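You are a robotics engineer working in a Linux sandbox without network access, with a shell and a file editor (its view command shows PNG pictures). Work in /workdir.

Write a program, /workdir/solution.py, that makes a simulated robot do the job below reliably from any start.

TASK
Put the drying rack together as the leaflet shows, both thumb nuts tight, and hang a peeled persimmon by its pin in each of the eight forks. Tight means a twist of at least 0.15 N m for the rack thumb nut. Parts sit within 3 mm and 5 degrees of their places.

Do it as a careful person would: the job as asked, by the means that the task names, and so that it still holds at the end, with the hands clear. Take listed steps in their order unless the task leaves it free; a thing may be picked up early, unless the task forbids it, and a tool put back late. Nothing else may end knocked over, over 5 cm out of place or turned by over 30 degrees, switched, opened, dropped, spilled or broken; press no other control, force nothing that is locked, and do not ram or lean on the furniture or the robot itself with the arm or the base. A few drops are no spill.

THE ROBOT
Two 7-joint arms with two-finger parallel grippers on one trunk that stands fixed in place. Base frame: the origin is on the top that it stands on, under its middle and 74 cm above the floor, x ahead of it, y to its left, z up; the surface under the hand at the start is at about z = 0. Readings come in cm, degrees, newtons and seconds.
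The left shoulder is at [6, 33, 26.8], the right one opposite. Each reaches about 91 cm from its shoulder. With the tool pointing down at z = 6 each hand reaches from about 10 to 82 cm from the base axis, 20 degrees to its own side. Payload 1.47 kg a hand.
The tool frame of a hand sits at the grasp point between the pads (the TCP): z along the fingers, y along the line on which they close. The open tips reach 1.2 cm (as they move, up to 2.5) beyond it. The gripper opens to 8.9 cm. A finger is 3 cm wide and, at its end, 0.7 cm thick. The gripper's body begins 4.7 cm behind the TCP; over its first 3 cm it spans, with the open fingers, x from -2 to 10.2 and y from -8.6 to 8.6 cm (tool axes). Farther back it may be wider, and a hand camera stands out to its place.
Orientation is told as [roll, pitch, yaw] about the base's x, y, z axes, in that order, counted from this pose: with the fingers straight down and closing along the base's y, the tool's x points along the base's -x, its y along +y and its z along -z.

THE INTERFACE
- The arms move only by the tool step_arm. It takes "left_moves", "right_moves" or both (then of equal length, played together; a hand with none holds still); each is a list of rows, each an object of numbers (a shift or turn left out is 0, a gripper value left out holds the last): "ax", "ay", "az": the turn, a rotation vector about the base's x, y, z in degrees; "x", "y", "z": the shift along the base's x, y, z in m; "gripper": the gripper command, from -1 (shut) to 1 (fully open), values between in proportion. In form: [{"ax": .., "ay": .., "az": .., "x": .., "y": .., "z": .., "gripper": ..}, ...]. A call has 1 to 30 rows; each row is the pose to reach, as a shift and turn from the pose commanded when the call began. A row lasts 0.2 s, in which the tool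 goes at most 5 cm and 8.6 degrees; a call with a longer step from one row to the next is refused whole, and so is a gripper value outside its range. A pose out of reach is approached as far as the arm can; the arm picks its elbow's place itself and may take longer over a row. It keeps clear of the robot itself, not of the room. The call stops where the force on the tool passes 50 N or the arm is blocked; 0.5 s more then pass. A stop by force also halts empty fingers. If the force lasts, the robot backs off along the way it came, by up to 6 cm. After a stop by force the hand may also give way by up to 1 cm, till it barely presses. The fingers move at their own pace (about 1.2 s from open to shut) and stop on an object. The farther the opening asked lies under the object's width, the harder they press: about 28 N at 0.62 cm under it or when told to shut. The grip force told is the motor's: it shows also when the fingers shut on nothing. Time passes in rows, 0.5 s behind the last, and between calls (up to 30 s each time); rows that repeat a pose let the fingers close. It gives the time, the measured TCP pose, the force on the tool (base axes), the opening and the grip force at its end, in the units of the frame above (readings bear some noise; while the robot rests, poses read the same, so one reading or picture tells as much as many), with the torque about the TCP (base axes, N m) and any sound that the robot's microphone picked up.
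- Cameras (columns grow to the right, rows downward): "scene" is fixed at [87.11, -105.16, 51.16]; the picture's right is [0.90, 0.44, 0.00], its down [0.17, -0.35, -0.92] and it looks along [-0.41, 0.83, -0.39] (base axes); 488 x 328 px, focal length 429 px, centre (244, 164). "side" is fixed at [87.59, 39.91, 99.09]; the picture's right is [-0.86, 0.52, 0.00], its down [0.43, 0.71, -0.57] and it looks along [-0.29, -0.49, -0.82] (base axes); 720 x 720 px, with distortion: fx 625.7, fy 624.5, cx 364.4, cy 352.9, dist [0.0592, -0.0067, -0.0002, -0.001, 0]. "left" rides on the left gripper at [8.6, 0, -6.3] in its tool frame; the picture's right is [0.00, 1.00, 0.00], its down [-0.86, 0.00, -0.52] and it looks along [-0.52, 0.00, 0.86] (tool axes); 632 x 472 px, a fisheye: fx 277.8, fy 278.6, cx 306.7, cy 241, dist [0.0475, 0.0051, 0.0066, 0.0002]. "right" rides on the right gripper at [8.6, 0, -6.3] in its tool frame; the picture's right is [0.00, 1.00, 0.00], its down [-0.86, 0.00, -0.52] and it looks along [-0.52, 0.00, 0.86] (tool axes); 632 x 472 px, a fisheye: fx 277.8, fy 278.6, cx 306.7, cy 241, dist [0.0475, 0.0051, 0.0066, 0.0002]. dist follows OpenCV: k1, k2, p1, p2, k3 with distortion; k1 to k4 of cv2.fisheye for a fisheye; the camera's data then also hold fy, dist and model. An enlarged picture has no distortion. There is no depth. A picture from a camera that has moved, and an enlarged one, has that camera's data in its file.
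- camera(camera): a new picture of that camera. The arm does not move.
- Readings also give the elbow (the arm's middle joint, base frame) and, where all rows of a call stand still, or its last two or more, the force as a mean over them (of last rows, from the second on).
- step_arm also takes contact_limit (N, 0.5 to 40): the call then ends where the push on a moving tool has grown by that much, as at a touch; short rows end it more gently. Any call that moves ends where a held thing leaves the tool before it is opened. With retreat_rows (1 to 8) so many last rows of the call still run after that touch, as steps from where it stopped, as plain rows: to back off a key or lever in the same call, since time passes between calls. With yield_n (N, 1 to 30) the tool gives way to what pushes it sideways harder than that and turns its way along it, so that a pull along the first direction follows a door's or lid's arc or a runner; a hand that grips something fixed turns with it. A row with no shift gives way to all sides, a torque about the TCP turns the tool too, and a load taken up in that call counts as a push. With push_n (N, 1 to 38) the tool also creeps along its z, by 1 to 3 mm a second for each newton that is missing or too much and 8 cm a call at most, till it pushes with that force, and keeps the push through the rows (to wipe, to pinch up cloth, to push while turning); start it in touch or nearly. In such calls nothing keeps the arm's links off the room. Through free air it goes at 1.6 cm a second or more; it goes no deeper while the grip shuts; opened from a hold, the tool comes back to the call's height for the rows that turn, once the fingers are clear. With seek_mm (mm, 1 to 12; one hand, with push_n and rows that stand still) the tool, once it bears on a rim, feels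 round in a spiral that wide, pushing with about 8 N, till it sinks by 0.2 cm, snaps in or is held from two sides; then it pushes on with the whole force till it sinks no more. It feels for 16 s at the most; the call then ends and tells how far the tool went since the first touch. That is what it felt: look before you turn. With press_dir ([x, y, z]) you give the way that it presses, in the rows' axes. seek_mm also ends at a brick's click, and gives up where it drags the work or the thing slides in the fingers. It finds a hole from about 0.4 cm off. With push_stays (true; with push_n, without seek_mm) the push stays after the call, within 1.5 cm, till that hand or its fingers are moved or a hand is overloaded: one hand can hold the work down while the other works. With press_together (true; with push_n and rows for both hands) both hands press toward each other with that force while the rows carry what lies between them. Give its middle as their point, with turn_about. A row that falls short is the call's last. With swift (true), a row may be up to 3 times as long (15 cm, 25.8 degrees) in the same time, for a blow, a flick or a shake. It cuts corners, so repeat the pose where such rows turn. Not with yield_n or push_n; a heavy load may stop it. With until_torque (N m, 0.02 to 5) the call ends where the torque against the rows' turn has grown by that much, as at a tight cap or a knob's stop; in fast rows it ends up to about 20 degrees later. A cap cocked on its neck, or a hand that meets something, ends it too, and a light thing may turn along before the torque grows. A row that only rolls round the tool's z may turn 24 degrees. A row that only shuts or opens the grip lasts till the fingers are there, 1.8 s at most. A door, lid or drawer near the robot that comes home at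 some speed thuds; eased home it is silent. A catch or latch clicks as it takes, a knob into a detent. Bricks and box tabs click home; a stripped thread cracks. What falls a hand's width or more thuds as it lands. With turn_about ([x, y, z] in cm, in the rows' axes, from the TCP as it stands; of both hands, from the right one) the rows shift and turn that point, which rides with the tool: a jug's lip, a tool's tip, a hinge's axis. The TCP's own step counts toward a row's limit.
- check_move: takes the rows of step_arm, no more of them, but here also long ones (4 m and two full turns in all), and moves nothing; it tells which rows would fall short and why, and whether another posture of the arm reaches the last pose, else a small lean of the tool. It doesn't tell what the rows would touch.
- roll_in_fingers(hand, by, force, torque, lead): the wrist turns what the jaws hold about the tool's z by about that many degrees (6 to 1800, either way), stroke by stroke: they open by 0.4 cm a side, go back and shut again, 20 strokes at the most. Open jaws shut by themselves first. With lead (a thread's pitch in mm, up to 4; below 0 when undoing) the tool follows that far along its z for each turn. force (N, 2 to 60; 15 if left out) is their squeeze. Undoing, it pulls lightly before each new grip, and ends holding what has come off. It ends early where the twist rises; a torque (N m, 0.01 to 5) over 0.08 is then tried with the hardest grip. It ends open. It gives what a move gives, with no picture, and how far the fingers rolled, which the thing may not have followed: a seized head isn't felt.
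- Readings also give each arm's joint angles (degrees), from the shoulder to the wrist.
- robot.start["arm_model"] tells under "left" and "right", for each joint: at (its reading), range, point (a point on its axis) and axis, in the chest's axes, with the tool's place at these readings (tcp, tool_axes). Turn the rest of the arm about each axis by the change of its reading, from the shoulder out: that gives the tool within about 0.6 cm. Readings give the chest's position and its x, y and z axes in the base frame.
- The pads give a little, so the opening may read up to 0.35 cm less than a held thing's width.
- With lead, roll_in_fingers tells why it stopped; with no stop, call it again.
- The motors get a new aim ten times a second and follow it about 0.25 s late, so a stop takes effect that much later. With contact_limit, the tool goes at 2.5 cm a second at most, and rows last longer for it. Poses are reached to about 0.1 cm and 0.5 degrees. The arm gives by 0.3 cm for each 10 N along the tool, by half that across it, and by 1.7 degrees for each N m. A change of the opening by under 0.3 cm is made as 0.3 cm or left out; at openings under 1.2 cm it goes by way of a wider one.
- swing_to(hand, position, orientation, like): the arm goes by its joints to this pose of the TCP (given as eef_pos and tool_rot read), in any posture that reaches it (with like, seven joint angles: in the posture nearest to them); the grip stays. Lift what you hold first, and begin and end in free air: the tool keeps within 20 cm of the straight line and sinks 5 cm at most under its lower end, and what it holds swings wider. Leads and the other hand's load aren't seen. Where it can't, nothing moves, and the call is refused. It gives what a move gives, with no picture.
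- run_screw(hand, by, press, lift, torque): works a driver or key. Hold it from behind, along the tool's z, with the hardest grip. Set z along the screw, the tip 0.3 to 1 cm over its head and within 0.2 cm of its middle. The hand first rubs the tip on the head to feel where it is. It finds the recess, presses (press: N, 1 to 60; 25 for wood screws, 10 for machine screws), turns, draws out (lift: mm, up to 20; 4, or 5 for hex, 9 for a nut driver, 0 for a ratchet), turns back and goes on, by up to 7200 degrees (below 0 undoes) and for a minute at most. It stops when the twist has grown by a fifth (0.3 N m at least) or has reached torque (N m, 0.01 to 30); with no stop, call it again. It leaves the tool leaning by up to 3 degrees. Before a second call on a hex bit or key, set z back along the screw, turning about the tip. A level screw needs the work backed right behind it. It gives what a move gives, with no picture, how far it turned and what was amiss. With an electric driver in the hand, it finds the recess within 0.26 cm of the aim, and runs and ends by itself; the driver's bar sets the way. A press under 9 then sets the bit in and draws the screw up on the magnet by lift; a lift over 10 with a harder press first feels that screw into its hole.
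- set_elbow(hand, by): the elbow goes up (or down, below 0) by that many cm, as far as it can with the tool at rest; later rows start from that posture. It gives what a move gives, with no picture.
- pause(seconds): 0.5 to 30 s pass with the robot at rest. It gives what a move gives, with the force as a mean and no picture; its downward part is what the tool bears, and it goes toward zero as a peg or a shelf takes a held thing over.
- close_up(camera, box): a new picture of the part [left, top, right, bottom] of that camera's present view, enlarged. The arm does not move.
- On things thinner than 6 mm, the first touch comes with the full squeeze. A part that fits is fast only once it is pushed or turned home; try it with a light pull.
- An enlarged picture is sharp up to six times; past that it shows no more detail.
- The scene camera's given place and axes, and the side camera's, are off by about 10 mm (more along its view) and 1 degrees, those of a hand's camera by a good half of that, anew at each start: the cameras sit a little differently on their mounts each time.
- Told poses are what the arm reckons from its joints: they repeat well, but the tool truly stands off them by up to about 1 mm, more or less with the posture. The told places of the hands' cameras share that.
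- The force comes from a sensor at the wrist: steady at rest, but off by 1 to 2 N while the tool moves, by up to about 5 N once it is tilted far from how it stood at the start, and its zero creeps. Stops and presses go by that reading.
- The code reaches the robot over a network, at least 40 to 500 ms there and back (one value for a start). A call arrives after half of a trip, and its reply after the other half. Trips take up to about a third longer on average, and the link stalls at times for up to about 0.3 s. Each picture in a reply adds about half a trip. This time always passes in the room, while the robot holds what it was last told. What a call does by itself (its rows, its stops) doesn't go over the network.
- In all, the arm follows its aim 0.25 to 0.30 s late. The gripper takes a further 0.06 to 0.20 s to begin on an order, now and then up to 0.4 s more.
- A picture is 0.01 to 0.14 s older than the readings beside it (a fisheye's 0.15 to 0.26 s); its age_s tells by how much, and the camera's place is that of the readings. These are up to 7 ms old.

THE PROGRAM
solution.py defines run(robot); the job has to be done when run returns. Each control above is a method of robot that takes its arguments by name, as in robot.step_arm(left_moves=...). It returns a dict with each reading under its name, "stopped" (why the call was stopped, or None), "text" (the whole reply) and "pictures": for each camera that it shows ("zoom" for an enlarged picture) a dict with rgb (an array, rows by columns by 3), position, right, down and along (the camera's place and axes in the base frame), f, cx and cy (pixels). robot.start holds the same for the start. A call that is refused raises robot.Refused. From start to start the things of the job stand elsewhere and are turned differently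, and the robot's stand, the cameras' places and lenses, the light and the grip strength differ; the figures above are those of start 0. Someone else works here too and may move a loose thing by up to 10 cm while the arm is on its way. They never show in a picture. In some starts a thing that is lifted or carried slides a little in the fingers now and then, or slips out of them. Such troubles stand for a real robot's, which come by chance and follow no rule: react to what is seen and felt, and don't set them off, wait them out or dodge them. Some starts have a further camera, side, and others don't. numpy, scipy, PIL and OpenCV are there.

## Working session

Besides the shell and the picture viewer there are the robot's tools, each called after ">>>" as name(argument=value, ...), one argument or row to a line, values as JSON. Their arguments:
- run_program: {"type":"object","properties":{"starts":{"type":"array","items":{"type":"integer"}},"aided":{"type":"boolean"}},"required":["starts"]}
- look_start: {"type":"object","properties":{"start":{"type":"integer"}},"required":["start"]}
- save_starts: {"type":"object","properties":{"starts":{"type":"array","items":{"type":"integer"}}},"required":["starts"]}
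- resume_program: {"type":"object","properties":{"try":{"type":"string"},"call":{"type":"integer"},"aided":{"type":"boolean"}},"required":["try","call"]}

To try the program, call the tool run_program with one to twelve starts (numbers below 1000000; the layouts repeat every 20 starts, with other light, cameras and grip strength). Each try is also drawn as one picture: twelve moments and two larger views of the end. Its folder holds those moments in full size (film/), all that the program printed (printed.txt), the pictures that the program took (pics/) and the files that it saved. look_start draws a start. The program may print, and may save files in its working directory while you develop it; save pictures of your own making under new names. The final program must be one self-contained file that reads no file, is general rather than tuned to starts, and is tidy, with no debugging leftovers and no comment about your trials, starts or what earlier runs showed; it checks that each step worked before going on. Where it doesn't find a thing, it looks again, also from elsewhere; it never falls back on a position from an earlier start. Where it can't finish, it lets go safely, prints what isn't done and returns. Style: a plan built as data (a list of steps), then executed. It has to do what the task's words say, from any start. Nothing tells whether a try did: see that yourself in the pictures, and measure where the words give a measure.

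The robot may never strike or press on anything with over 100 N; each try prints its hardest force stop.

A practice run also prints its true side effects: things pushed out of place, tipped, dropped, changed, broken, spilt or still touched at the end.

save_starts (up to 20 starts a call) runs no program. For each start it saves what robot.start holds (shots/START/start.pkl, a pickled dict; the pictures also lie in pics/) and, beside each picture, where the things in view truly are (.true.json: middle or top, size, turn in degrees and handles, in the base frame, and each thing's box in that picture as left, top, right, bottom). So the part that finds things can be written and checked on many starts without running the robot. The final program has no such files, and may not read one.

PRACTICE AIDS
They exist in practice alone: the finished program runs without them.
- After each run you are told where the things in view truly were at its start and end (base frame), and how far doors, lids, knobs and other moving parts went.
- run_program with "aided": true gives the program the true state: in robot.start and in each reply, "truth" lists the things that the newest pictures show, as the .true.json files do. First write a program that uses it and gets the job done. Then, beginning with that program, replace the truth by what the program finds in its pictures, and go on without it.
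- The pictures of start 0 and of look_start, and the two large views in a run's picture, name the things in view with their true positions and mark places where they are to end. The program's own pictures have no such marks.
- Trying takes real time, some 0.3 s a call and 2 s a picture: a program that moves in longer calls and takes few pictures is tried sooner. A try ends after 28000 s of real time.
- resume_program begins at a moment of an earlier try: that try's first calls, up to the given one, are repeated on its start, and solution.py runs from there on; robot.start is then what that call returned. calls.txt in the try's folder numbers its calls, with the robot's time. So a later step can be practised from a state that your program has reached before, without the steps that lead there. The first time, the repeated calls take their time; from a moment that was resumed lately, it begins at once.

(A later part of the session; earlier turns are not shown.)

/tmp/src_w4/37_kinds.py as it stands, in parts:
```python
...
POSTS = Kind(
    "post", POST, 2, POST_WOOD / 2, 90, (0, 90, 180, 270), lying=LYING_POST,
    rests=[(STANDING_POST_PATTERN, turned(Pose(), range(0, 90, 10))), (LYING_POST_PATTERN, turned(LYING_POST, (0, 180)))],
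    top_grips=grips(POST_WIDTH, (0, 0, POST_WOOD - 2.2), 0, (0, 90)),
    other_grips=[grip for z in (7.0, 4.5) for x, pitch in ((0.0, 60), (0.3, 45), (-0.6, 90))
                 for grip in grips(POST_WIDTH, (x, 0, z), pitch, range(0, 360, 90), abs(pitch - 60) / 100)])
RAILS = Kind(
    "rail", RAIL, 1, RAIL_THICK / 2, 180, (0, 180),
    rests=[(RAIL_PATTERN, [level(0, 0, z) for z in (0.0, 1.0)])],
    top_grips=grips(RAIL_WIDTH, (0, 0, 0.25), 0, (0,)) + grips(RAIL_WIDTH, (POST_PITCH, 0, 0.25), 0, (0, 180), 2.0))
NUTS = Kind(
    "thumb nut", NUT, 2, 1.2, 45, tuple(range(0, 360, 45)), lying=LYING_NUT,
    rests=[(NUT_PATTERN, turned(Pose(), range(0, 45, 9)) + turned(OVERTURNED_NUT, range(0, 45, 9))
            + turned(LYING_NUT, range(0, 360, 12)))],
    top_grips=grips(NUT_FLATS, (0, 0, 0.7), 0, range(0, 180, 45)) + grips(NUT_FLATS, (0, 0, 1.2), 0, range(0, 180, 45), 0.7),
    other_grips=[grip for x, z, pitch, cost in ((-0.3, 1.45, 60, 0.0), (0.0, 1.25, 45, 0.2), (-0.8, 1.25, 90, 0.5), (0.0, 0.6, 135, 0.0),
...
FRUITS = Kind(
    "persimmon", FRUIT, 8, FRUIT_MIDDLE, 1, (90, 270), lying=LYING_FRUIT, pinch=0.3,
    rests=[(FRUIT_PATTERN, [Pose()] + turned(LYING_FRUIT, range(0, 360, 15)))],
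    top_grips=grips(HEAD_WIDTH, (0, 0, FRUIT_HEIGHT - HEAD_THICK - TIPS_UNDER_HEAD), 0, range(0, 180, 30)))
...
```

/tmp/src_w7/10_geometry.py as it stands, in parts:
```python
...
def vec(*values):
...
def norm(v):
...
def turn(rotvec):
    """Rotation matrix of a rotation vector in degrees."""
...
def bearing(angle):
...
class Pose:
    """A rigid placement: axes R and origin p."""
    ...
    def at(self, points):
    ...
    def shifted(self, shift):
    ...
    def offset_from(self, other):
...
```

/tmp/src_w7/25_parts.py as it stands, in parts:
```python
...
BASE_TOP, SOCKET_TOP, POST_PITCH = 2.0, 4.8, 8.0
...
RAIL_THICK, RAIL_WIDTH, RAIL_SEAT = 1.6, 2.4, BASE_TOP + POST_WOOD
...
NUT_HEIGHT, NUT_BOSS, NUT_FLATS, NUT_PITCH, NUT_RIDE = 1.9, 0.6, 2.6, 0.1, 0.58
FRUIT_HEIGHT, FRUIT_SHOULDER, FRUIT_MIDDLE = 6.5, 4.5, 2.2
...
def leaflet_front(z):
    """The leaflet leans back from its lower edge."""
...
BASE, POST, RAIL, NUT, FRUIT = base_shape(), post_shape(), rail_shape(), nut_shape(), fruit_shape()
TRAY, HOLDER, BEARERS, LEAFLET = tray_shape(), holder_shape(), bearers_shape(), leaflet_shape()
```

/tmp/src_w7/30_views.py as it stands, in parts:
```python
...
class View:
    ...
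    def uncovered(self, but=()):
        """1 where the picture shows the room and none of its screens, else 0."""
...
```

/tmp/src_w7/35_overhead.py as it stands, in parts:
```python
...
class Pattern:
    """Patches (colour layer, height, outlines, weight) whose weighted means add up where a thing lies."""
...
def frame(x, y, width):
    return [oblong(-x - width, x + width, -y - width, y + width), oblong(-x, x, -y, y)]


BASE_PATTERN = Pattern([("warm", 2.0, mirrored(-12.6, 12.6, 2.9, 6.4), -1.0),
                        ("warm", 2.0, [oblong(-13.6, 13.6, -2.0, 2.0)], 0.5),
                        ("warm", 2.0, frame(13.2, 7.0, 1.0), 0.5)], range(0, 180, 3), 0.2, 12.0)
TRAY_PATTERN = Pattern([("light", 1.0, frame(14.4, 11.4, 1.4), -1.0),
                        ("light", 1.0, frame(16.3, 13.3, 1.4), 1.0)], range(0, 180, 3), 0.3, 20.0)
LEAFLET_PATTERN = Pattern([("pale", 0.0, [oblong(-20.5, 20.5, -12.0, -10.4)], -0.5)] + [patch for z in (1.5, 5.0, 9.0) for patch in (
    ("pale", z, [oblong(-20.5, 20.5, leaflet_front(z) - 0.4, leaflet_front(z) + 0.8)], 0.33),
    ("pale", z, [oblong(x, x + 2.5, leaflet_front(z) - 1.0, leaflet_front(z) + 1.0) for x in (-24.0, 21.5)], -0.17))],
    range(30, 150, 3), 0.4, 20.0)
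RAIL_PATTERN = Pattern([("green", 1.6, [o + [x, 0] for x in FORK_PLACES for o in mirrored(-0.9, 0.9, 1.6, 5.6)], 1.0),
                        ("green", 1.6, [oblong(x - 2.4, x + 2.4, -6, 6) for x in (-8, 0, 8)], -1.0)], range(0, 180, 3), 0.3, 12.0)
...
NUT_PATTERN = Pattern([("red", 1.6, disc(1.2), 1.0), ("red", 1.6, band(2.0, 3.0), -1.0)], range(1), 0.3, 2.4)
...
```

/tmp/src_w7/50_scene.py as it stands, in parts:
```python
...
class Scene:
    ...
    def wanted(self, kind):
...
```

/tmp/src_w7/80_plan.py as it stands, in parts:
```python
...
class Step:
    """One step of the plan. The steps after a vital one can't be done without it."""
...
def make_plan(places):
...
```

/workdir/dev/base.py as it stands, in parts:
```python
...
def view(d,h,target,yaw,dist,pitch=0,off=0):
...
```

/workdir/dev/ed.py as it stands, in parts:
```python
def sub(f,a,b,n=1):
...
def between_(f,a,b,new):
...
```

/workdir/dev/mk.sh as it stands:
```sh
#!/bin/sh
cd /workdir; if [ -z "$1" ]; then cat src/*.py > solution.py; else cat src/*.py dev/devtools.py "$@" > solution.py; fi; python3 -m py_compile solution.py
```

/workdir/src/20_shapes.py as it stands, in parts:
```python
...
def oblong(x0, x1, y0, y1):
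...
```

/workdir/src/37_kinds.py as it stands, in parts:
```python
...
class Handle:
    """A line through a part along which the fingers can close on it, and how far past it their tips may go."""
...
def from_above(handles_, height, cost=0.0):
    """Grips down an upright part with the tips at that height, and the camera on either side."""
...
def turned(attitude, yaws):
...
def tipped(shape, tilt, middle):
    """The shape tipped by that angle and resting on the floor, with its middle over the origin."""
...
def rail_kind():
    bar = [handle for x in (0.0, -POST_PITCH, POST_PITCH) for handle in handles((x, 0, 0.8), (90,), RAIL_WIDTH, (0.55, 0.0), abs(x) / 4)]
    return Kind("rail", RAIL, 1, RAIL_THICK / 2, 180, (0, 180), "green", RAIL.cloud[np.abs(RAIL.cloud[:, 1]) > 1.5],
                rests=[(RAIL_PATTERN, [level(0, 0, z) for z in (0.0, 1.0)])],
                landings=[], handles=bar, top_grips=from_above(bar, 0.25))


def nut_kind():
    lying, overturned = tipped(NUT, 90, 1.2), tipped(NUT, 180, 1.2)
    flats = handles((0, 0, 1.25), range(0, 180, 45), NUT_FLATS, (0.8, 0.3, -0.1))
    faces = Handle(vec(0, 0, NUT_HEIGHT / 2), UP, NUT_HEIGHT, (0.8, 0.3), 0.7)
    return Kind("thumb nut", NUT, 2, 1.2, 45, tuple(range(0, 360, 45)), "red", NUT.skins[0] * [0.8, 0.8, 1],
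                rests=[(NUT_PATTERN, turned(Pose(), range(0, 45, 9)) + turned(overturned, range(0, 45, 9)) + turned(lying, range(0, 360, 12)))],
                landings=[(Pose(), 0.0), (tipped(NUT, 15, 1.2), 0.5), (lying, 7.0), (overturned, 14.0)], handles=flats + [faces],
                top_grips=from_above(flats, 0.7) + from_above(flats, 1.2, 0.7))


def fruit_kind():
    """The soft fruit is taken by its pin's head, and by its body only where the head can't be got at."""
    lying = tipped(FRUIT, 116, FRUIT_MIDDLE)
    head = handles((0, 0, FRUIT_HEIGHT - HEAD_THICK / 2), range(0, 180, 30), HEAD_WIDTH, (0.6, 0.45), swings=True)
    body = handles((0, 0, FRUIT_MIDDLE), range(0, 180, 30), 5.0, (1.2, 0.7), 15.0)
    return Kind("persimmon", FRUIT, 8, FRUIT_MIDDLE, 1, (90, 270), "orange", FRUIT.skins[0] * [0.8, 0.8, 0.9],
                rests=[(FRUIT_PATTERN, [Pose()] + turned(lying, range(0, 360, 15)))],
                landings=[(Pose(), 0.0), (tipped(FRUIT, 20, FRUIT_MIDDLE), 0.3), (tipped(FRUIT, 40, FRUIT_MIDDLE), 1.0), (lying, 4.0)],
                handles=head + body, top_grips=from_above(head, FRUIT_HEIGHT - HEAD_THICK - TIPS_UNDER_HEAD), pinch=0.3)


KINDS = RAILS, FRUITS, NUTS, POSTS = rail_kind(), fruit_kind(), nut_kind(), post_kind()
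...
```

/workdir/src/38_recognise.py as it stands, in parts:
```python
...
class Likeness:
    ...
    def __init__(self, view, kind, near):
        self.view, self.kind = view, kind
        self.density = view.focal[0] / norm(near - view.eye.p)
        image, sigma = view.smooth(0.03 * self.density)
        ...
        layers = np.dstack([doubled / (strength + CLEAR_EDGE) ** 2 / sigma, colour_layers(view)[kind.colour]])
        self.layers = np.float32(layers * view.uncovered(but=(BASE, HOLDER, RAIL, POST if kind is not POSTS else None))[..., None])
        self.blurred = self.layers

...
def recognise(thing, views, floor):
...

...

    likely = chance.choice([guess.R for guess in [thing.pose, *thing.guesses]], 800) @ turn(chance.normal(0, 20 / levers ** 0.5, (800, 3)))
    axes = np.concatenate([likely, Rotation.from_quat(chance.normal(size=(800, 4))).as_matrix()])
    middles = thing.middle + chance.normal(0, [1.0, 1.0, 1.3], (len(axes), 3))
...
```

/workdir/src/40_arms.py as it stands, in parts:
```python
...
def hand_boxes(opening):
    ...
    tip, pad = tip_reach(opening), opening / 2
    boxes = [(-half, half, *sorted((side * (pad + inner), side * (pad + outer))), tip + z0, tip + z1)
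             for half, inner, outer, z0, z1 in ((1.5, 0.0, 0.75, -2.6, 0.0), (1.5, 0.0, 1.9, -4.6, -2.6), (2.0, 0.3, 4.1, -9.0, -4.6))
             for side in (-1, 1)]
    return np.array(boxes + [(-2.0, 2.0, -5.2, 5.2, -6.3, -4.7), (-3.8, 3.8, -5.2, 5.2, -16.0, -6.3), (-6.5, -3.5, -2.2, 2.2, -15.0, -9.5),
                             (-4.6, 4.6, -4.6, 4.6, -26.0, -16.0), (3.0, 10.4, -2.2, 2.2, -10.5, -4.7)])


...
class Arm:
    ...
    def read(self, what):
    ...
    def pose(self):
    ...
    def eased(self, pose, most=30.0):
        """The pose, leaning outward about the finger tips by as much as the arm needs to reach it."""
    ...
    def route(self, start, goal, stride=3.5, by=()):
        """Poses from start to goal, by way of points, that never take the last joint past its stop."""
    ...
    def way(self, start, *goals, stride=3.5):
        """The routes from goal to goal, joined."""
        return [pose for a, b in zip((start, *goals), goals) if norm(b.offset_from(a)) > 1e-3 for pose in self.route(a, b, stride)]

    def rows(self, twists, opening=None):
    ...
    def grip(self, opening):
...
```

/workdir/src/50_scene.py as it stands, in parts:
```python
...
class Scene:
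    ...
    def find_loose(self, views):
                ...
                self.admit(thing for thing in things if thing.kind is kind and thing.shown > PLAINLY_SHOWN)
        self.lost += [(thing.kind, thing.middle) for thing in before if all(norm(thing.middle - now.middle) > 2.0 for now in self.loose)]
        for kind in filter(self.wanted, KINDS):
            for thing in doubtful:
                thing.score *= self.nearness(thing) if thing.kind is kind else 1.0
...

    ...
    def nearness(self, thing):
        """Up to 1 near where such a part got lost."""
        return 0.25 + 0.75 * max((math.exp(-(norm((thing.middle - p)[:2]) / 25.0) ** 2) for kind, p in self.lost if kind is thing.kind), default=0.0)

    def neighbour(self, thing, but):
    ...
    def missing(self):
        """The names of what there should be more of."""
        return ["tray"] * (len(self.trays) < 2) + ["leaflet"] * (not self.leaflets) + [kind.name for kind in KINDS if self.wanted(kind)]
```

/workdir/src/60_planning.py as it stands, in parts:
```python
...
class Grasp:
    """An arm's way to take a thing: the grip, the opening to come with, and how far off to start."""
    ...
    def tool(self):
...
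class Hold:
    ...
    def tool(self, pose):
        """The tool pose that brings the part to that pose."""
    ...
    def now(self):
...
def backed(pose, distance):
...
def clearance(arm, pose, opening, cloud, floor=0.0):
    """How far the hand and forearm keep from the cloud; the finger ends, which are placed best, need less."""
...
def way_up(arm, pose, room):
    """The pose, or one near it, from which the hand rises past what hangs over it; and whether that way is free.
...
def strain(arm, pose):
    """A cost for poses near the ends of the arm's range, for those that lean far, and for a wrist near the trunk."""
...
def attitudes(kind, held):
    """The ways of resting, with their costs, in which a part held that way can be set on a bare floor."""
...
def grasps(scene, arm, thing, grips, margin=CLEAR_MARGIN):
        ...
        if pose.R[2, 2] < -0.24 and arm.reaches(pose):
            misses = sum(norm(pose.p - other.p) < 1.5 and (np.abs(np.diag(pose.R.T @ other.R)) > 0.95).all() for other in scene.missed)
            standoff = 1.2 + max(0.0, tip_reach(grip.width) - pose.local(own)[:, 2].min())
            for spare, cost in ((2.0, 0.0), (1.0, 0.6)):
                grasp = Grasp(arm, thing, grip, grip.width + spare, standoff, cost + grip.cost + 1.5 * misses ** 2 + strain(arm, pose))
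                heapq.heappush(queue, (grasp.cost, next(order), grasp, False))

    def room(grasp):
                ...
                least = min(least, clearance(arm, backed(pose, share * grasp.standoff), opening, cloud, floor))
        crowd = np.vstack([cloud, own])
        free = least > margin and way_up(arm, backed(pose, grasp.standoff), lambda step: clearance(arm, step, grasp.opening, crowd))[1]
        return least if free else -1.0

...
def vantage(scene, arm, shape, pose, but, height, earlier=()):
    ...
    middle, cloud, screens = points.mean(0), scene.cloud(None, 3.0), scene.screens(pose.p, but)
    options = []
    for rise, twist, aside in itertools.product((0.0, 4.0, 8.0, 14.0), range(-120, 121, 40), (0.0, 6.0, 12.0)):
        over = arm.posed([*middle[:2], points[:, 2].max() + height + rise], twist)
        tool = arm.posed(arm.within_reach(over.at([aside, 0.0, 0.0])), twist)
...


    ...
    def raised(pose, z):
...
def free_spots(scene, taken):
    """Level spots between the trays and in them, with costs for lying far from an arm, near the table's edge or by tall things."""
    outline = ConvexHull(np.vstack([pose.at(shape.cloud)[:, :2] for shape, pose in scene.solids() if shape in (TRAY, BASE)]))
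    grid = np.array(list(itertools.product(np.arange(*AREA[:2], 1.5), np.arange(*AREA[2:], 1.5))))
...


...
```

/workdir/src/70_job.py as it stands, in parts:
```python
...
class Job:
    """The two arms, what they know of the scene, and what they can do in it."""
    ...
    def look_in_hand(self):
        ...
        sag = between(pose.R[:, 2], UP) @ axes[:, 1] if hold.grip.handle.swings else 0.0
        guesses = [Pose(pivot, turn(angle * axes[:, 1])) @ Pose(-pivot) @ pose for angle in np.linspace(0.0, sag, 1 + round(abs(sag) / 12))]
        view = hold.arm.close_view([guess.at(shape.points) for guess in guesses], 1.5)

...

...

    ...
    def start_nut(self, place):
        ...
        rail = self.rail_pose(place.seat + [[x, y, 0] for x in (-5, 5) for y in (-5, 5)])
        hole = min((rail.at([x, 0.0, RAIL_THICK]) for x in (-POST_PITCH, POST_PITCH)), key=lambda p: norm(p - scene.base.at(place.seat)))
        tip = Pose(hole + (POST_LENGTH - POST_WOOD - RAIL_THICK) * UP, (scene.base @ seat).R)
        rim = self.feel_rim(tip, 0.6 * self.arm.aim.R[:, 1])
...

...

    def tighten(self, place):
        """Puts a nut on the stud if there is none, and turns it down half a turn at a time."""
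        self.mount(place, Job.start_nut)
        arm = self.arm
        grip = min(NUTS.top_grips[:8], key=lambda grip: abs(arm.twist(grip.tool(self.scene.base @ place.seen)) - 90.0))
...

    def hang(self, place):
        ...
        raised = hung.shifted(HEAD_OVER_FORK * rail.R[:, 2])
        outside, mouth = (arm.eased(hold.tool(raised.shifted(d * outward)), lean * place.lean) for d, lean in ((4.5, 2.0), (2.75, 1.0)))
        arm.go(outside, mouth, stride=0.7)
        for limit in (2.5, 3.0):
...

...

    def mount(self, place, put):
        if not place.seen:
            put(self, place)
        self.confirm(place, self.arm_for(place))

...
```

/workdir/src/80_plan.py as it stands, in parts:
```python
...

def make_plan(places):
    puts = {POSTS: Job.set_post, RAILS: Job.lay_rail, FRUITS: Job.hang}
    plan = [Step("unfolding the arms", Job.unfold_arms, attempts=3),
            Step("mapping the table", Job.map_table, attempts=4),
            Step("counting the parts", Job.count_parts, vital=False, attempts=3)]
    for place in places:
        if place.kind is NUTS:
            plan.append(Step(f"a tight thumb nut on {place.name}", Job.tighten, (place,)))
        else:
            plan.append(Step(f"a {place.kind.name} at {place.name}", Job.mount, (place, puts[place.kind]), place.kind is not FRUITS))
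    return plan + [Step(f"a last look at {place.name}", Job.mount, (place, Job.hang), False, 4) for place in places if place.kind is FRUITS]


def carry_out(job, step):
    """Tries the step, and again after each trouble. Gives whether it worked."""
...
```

```bash
cd /workdir && python3 - <<'EOF'
exec(open('/workdir/dev/ed.py').read())
sub('35_overhead.py','''LEAFLET_PATTERN = Pattern([("pale", 0.0, [oblong(-20.5, 20.5, -12.0, -10.4)], -0.5)] + [patch for z in (1.5, 5.0, 9.0) for patch in (
    ("pale", z, [oblong(-20.5, 20.5, leaflet_front(z) - 0.4, leaflet_front(z) + 0.8)], 0.33),
    ("pale", z, [oblong(x, x + 2.5, leaflet_front(z) - 1.0, leaflet_front(z) + 1.0) for x in (-24.0, 21.5)], -0.17))],
    range(30, 150, 3), 0.4, 20.0)
''','''LEAFLET_PATTERN = Pattern([("pale", 0.0, [oblong(-20.5, 20.5, -12.0, -10.4)], -0.5),
                           *leaflet_strip(1.5), *leaflet_strip(5.0), *leaflet_strip(9.0)], range(30, 150, 3), 0.4, 20.0)
''')
sub('35_overhead.py','''    return [oblong(-x - width, x + width, -y - width, y + width), oblong(-x, x, -y, y)]

''','''    return [oblong(-x - width, x + width, -y - width, y + width), oblong(-x, x, -y, y)]


def leaflet_strip(z):
    """The patches for the sheet at that height: pale along it, and not beside it."""
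    y = leaflet_front(z)
    return [("pale", z, [oblong(-20.5, 20.5, y - 0.4, y + 0.8)], 0.33),
            ("pale", z, [oblong(x, x + 2.5, y - 1.0, y + 1.0) for x in (-24.0, 21.5)], -0.17)]

''')
sub('37_kinds.py','''    bar = [handle for x in (0.0, -POST_PITCH, POST_PITCH) for handle in handles((x, 0, 0.8), (90,), RAIL_WIDTH, (0.55, 0.0), abs(x) / 4)]
''','''    bar = [Handle(vec(x, 0, RAIL_THICK / 2), bearing(90), RAIL_WIDTH, (0.55, 0.0), abs(x) / 4)
           for x in (0.0, -POST_PITCH, POST_PITCH)]
''')
sub('37_kinds.py','''                rests=[(NUT_PATTERN, turned(Pose(), range(0, 45, 9)) + turned(overturned, range(0, 45, 9)) + turned(lying, range(0, 360, 12)))],
                landings=[(Pose(), 0.0), (tipped(NUT, 15, 1.2), 0.5), (lying, 7.0), (overturned, 14.0)], handles=flats + [faces],
                top_grips=from_above(flats, 0.7) + from_above(flats, 1.2, 0.7))
''','''                rests=[(NUT_PATTERN, on_a_face + turned(lying, range(0, 360, 12)))],
                landings=[(Pose(), 0.0), (tipped(NUT, 15, 1.2), 0.5), (lying, 7.0), (overturned, 14.0)],
                handles=flats + [faces], top_grips=from_above(flats, 0.7) + from_above(flats, 1.2, 0.7))
''')
sub('37_kinds.py','''    flats = handles((0, 0, 1.25), range(0, 180, 45), NUT_FLATS, (0.8, 0.3, -0.1))
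''','''    on_a_face = turned(Pose(), range(0, 45, 9)) + turned(overturned, range(0, 45, 9))
    flats = handles((0, 0, 1.25), range(0, 180, 45), NUT_FLATS, (0.8, 0.3, -0.1))
''')
sub('37_kinds.py','''                landings=[(Pose(), 0.0), (tipped(FRUIT, 20, FRUIT_MIDDLE), 0.3), (tipped(FRUIT, 40, FRUIT_MIDDLE), 1.0), (lying, 4.0)],
''','''                landings=[(Pose(), 0.0), *leaning, (lying, 4.0)],
''')
sub('37_kinds.py','''    lying = tipped(FRUIT, 116, FRUIT_MIDDLE)
''','''    lying = tipped(FRUIT, 116, FRUIT_MIDDLE)
    leaning = [(tipped(FRUIT, tilt, FRUIT_MIDDLE), cost) for tilt, cost in ((20, 0.3), (40, 1.0))]
''')
sub('38_recognise.py','''        self.layers = np.float32(layers * view.uncovered(but=(BASE, HOLDER, RAIL, POST if kind is not POSTS else None))[..., None])
''','''        uncovered = view.uncovered(but=(BASE, HOLDER, RAIL, POST if kind is not POSTS else None))
        self.layers = np.float32(layers * uncovered[..., None])
''')
sub('38_recognise.py','''    likely = chance.choice([guess.R for guess in [thing.pose, *thing.guesses]], 800) @ turn(chance.normal(0, 20 / levers ** 0.5, (800, 3)))
''','''    guessed = chance.choice([guess.R for guess in [thing.pose, *thing.guesses]], 800)
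    likely = guessed @ turn(chance.normal(0, 20 / levers ** 0.5, (800, 3)))
''')
sub('40_arms.py','''    boxes = [(-half, half, *sorted((side * (pad + inner), side * (pad + outer))), tip + z0, tip + z1)
             for half, inner, outer, z0, z1 in ((1.5, 0.0, 0.75, -2.6, 0.0), (1.5, 0.0, 1.9, -4.6, -2.6), (2.0, 0.3, 4.1, -9.0, -4.6))
             for side in (-1, 1)]
    return np.array(boxes + [(-2.0, 2.0, -5.2, 5.2, -6.3, -4.7), (-3.8, 3.8, -5.2, 5.2, -16.0, -6.3), (-6.5, -3.5, -2.2, 2.2, -15.0, -9.5),
                             (-4.6, 4.6, -4.6, 4.6, -26.0, -16.0), (3.0, 10.4, -2.2, 2.2, -10.5, -4.7)])
''','''    links = ((1.5, 0.0, 0.75, -2.6, 0.0), (1.5, 0.0, 1.9, -4.6, -2.6), (2.0, 0.3, 4.1, -9.0, -4.6))
    fingers = [(-half, half, *sorted((side * (pad + inner), side * (pad + outer))), tip + z0, tip + z1)
               for half, inner, outer, z0, z1 in links for side in (-1, 1)]
    body = [(-2.0, 2.0, -5.2, 5.2, -6.3, -4.7), (-3.8, 3.8, -5.2, 5.2, -16.0, -6.3),
            (-6.5, -3.5, -2.2, 2.2, -15.0, -9.5), (-4.6, 4.6, -4.6, 4.6, -26.0, -16.0)]
    camera = (3.0, 10.4, -2.2, 2.2, -10.5, -4.7)
    return np.array([*fingers, *body, camera])
''')
sub('40_arms.py','''        return [pose for a, b in zip((start, *goals), goals) if norm(b.offset_from(a)) > 1e-3 for pose in self.route(a, b, stride)]
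''','''        legs = [(a, b) for a, b in zip((start, *goals), goals) if norm(b.offset_from(a)) > 1e-3]
        return [pose for a, b in legs for pose in self.route(a, b, stride)]
''')
sub('50_scene.py','''        self.lost += [(thing.kind, thing.middle) for thing in before if all(norm(thing.middle - now.middle) > 2.0 for now in self.loose)]
''','''        self.lost += [(thing.kind, thing.middle) for thing in before
                      if all(norm(thing.middle - now.middle) > 2.0 for now in self.loose)]
''')
sub('50_scene.py','''        return 0.25 + 0.75 * max((math.exp(-(norm((thing.middle - p)[:2]) / 25.0) ** 2) for kind, p in self.lost if kind is thing.kind), default=0.0)
''','''        distance = min((norm((thing.middle - p)[:2]) for kind, p in self.lost if kind is thing.kind), default=math.inf)
        return 0.25 + 0.75 * math.exp(-(distance / 25.0) ** 2)
''')
sub('50_scene.py','''        return ["tray"] * (len(self.trays) < 2) + ["leaflet"] * (not self.leaflets) + [kind.name for kind in KINDS if self.wanted(kind)]
''','''        furniture = ["tray"] * (len(self.trays) < 2) + ["leaflet"] * (not self.leaflets)
        return furniture + [kind.name for kind in KINDS if self.wanted(kind)]
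''')
sub('60_planning.py','''            misses = sum(norm(pose.p - other.p) < 1.5 and (np.abs(np.diag(pose.R.T @ other.R)) > 0.95).all() for other in scene.missed)
''','''            misses = sum(norm(pose.p - other.p) < 1.5 and (np.abs(np.diag(pose.R.T @ other.R)) > 0.95).all()
                         for other in scene.missed)
            cost = grip.cost + 1.5 * misses ** 2 + strain(arm, pose)
''')
sub('60_planning.py','''            for spare, cost in ((2.0, 0.0), (1.0, 0.6)):
                grasp = Grasp(arm, thing, grip, grip.width + spare, standoff, cost + grip.cost + 1.5 * misses ** 2 + strain(arm, pose))
''','''            for spare, extra in ((2.0, 0.0), (1.0, 0.6)):
                grasp = Grasp(arm, thing, grip, grip.width + spare, standoff, cost + extra)
''')
sub('60_planning.py','''        crowd = np.vstack([cloud, own])
        free = least > margin and way_up(arm, backed(pose, grasp.standoff), lambda step: clearance(arm, step, grasp.opening, crowd))[1]
''','''        crowd, start = np.vstack([cloud, own]), backed(pose, grasp.standoff)
        free = least > margin and way_up(arm, start, lambda step: clearance(arm, step, grasp.opening, crowd))[1]
''')
sub('60_planning.py','''    """Level spots between the trays and in them, with costs for lying far from an arm, near the table's edge or by tall things."""
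''','''    """Level spots in and between the trays, with costs for lying far from an arm, near the edge or by tall things."""
''')
sub('60_planning.py','''    options = []
    for (rest, rest_cost), (spot, spot_cost), yaw in itertools.product(attitudes(kind, held), free_spots(scene, taken), range(0, 360, 30)):
''','''    spots, options = free_spots(scene, taken), []
    for (rest, rest_cost), (spot, spot_cost), yaw in itertools.product(attitudes(kind, held), spots, range(0, 360, 30)):
''')
sub('70_job.py','''        guesses = [Pose(pivot, turn(angle * axes[:, 1])) @ Pose(-pivot) @ pose for angle in np.linspace(0.0, sag, 1 + round(abs(sag) / 12))]
''','''        angles = np.linspace(0.0, sag, 1 + round(abs(sag) / 12))
        guesses = [Pose(pivot, turn(angle * axes[:, 1])) @ Pose(-pivot) @ pose for angle in angles]
''')
sub('70_job.py','''        hole = min((rail.at([x, 0.0, RAIL_THICK]) for x in (-POST_PITCH, POST_PITCH)), key=lambda p: norm(p - scene.base.at(place.seat)))
''','''        holes = [rail.at([x, 0.0, RAIL_THICK]) for x in (-POST_PITCH, POST_PITCH)]
        hole = min(holes, key=lambda p: norm(p - scene.base.at(place.seat)))
''')
sub('70_job.py','''        outside, mouth = (arm.eased(hold.tool(raised.shifted(d * outward)), lean * place.lean) for d, lean in ((4.5, 2.0), (2.75, 1.0)))
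''','''        outside = arm.eased(hold.tool(raised.shifted(4.5 * outward)), 2.0 * place.lean)
        mouth = arm.eased(hold.tool(raised.shifted(2.75 * outward)), place.lean)
''')
between_('80_plan.py','def make_plan(places):','def carry_out','''def make_plan(places):
    plan = [Step("unfolding the arms", Job.unfold_arms, attempts=3),
            Step("mapping the table", Job.map_table, attempts=4),
            Step("counting the parts", Job.count_parts, vital=False, attempts=3)]
    actions = {POSTS: (Job.mount, Job.set_post), RAILS: (Job.mount, Job.lay_rail),
               NUTS: (Job.tighten, Job.start_nut), FRUITS: (Job.mount, Job.hang)}
    for place in places:
        action, put = actions[place.kind]
        plan.append(Step(f"the {place.kind.name} at {place.name}", action, (place, put), vital=place.kind is not FRUITS))
    forks = [place for place in places if place.kind is FRUITS]
    return plan + [Step(f"a last look at {fork.name}", Job.mount, (fork, Job.hang), vital=False, attempts=4) for fork in forks]


''')
sub('70_job.py','''    def tighten(self, place):
        """Puts a nut on the stud if there is none, and turns it down half a turn at a time."""
        self.mount(place, Job.start_nut)
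''','''    def tighten(self, place, put):
        """Puts a nut on the stud if there is none, and turns it down half a turn at a time."""
        self.mount(place, put)
''')
sub('70_job.py','''    def mount(self, place, put):
        if not place.seen:''','''    def mount(self, place, put):
        """Puts a part in the place if none is there yet, and looks at it."""
        if not place.seen:''')
EOF
cat dev/ed.py; tail -45 src/80_plan.py; dev/mk.sh; python3 dev/unused.py; awk 'length>130{print FILENAME":"FNR": "length": "$0}' src/*.py; grep -n "tighten" dev/trace.py dev/drops.py dev/devtools.py
```

```text
def sub(f,a,b,n=1):
    f='/workdir/src/'+f if '/' not in f else f
    s=open(f).read(); assert s.count(a)>=1,(f,a); open(f,'w').write(s.replace(a,b) if n==0 else s.replace(a,b,n))
def between_(f,a,b,new):
    f='/workdir/src/'+f if '/' not in f else f
    s=open(f).read(); i=s.index(a); j=s.index(b,i) if b else len(s); open(f,'w').write(s[:i]+new+s[j:])
            + [Place("the posts", RAILS, vec(0, 0, RAIL_SEAT), 4.3 * UP)]
            + [Place(f"the {name} stud", NUTS, vec(x, 0, RAIL_SEAT + RAIL_THICK), 2.6 * UP) for name, x in ends]
            + [Place(f"fork {number}", FRUITS, vec(x, side * FORK_SEAT, hanging), vec(0, side * 5.5, 1.8), 8.0)
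               for number, (side, x) in enumerate(itertools.product((-1, 1), FORK_PLACES), 1)])


def make_plan(places):
    plan = [Step("unfolding the arms", Job.unfold_arms, attempts=3),
            Step("mapping the table", Job.map_table, attempts=4),
            Step("counting the parts", Job.count_parts, vital=False, attempts=3)]
    actions = {POSTS: (Job.mount, Job.set_post), RAILS: (Job.mount, Job.lay_rail),
               NUTS: (Job.tighten, Job.start_nut), FRUITS: (Job.mount, Job.hang)}
    for place in places:
        action, put = actions[place.kind]
        plan.append(Step(f"the {place.kind.name} at {place.name}", action, (place, put), vital=place.kind is not FRUITS))
    forks = [place for place in places if place.kind is FRUITS]
    return plan + [Step(f"a last look at {fork.name}", Job.mount, (fork, Job.hang), vital=False, attempts=4) for fork in forks]


def carry_out(job, step):
    """Tries the step, and again after each trouble. Gives whether it worked."""
    for failures in range(step.attempts):
        try:
            if failures:
                job.recover(failures)
            step.action(job, *step.arguments)
            return True
        except Trouble as trouble:
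            print(f"{step.text}: {trouble}")
    return False


def run(robot):
    places = rack_places()
    job = Job(robot, places)
    for step in make_plan(places):
        if not carry_out(job, step) and step.vital:
            break
    for step in ENDING:
        carry_out(job, step)
    undone = [place for place in places if not (place.tight if place.kind is NUTS else place.seen)]
    for kind, group in itertools.groupby(undone, lambda place: place.kind):
        print(f"Not done: the {kind.name} at {', '.join(place.name for place in group)}.")
    if not undone:
        print("The rack is built and all eight persimmons hang in it.")
unused ['_', 'run']
2310 lines; over 130: 0 over 140 0 over 120 50
```

```bash
cd /workdir && rm -rf /tmp/src_w8 && cp -r src /tmp/src_w8 && dev/mk.sh && wc solution.py && grep -n "open(\|truth\|pickle" solution.py
```

```text
  2309  12934 109711 solution.py
```

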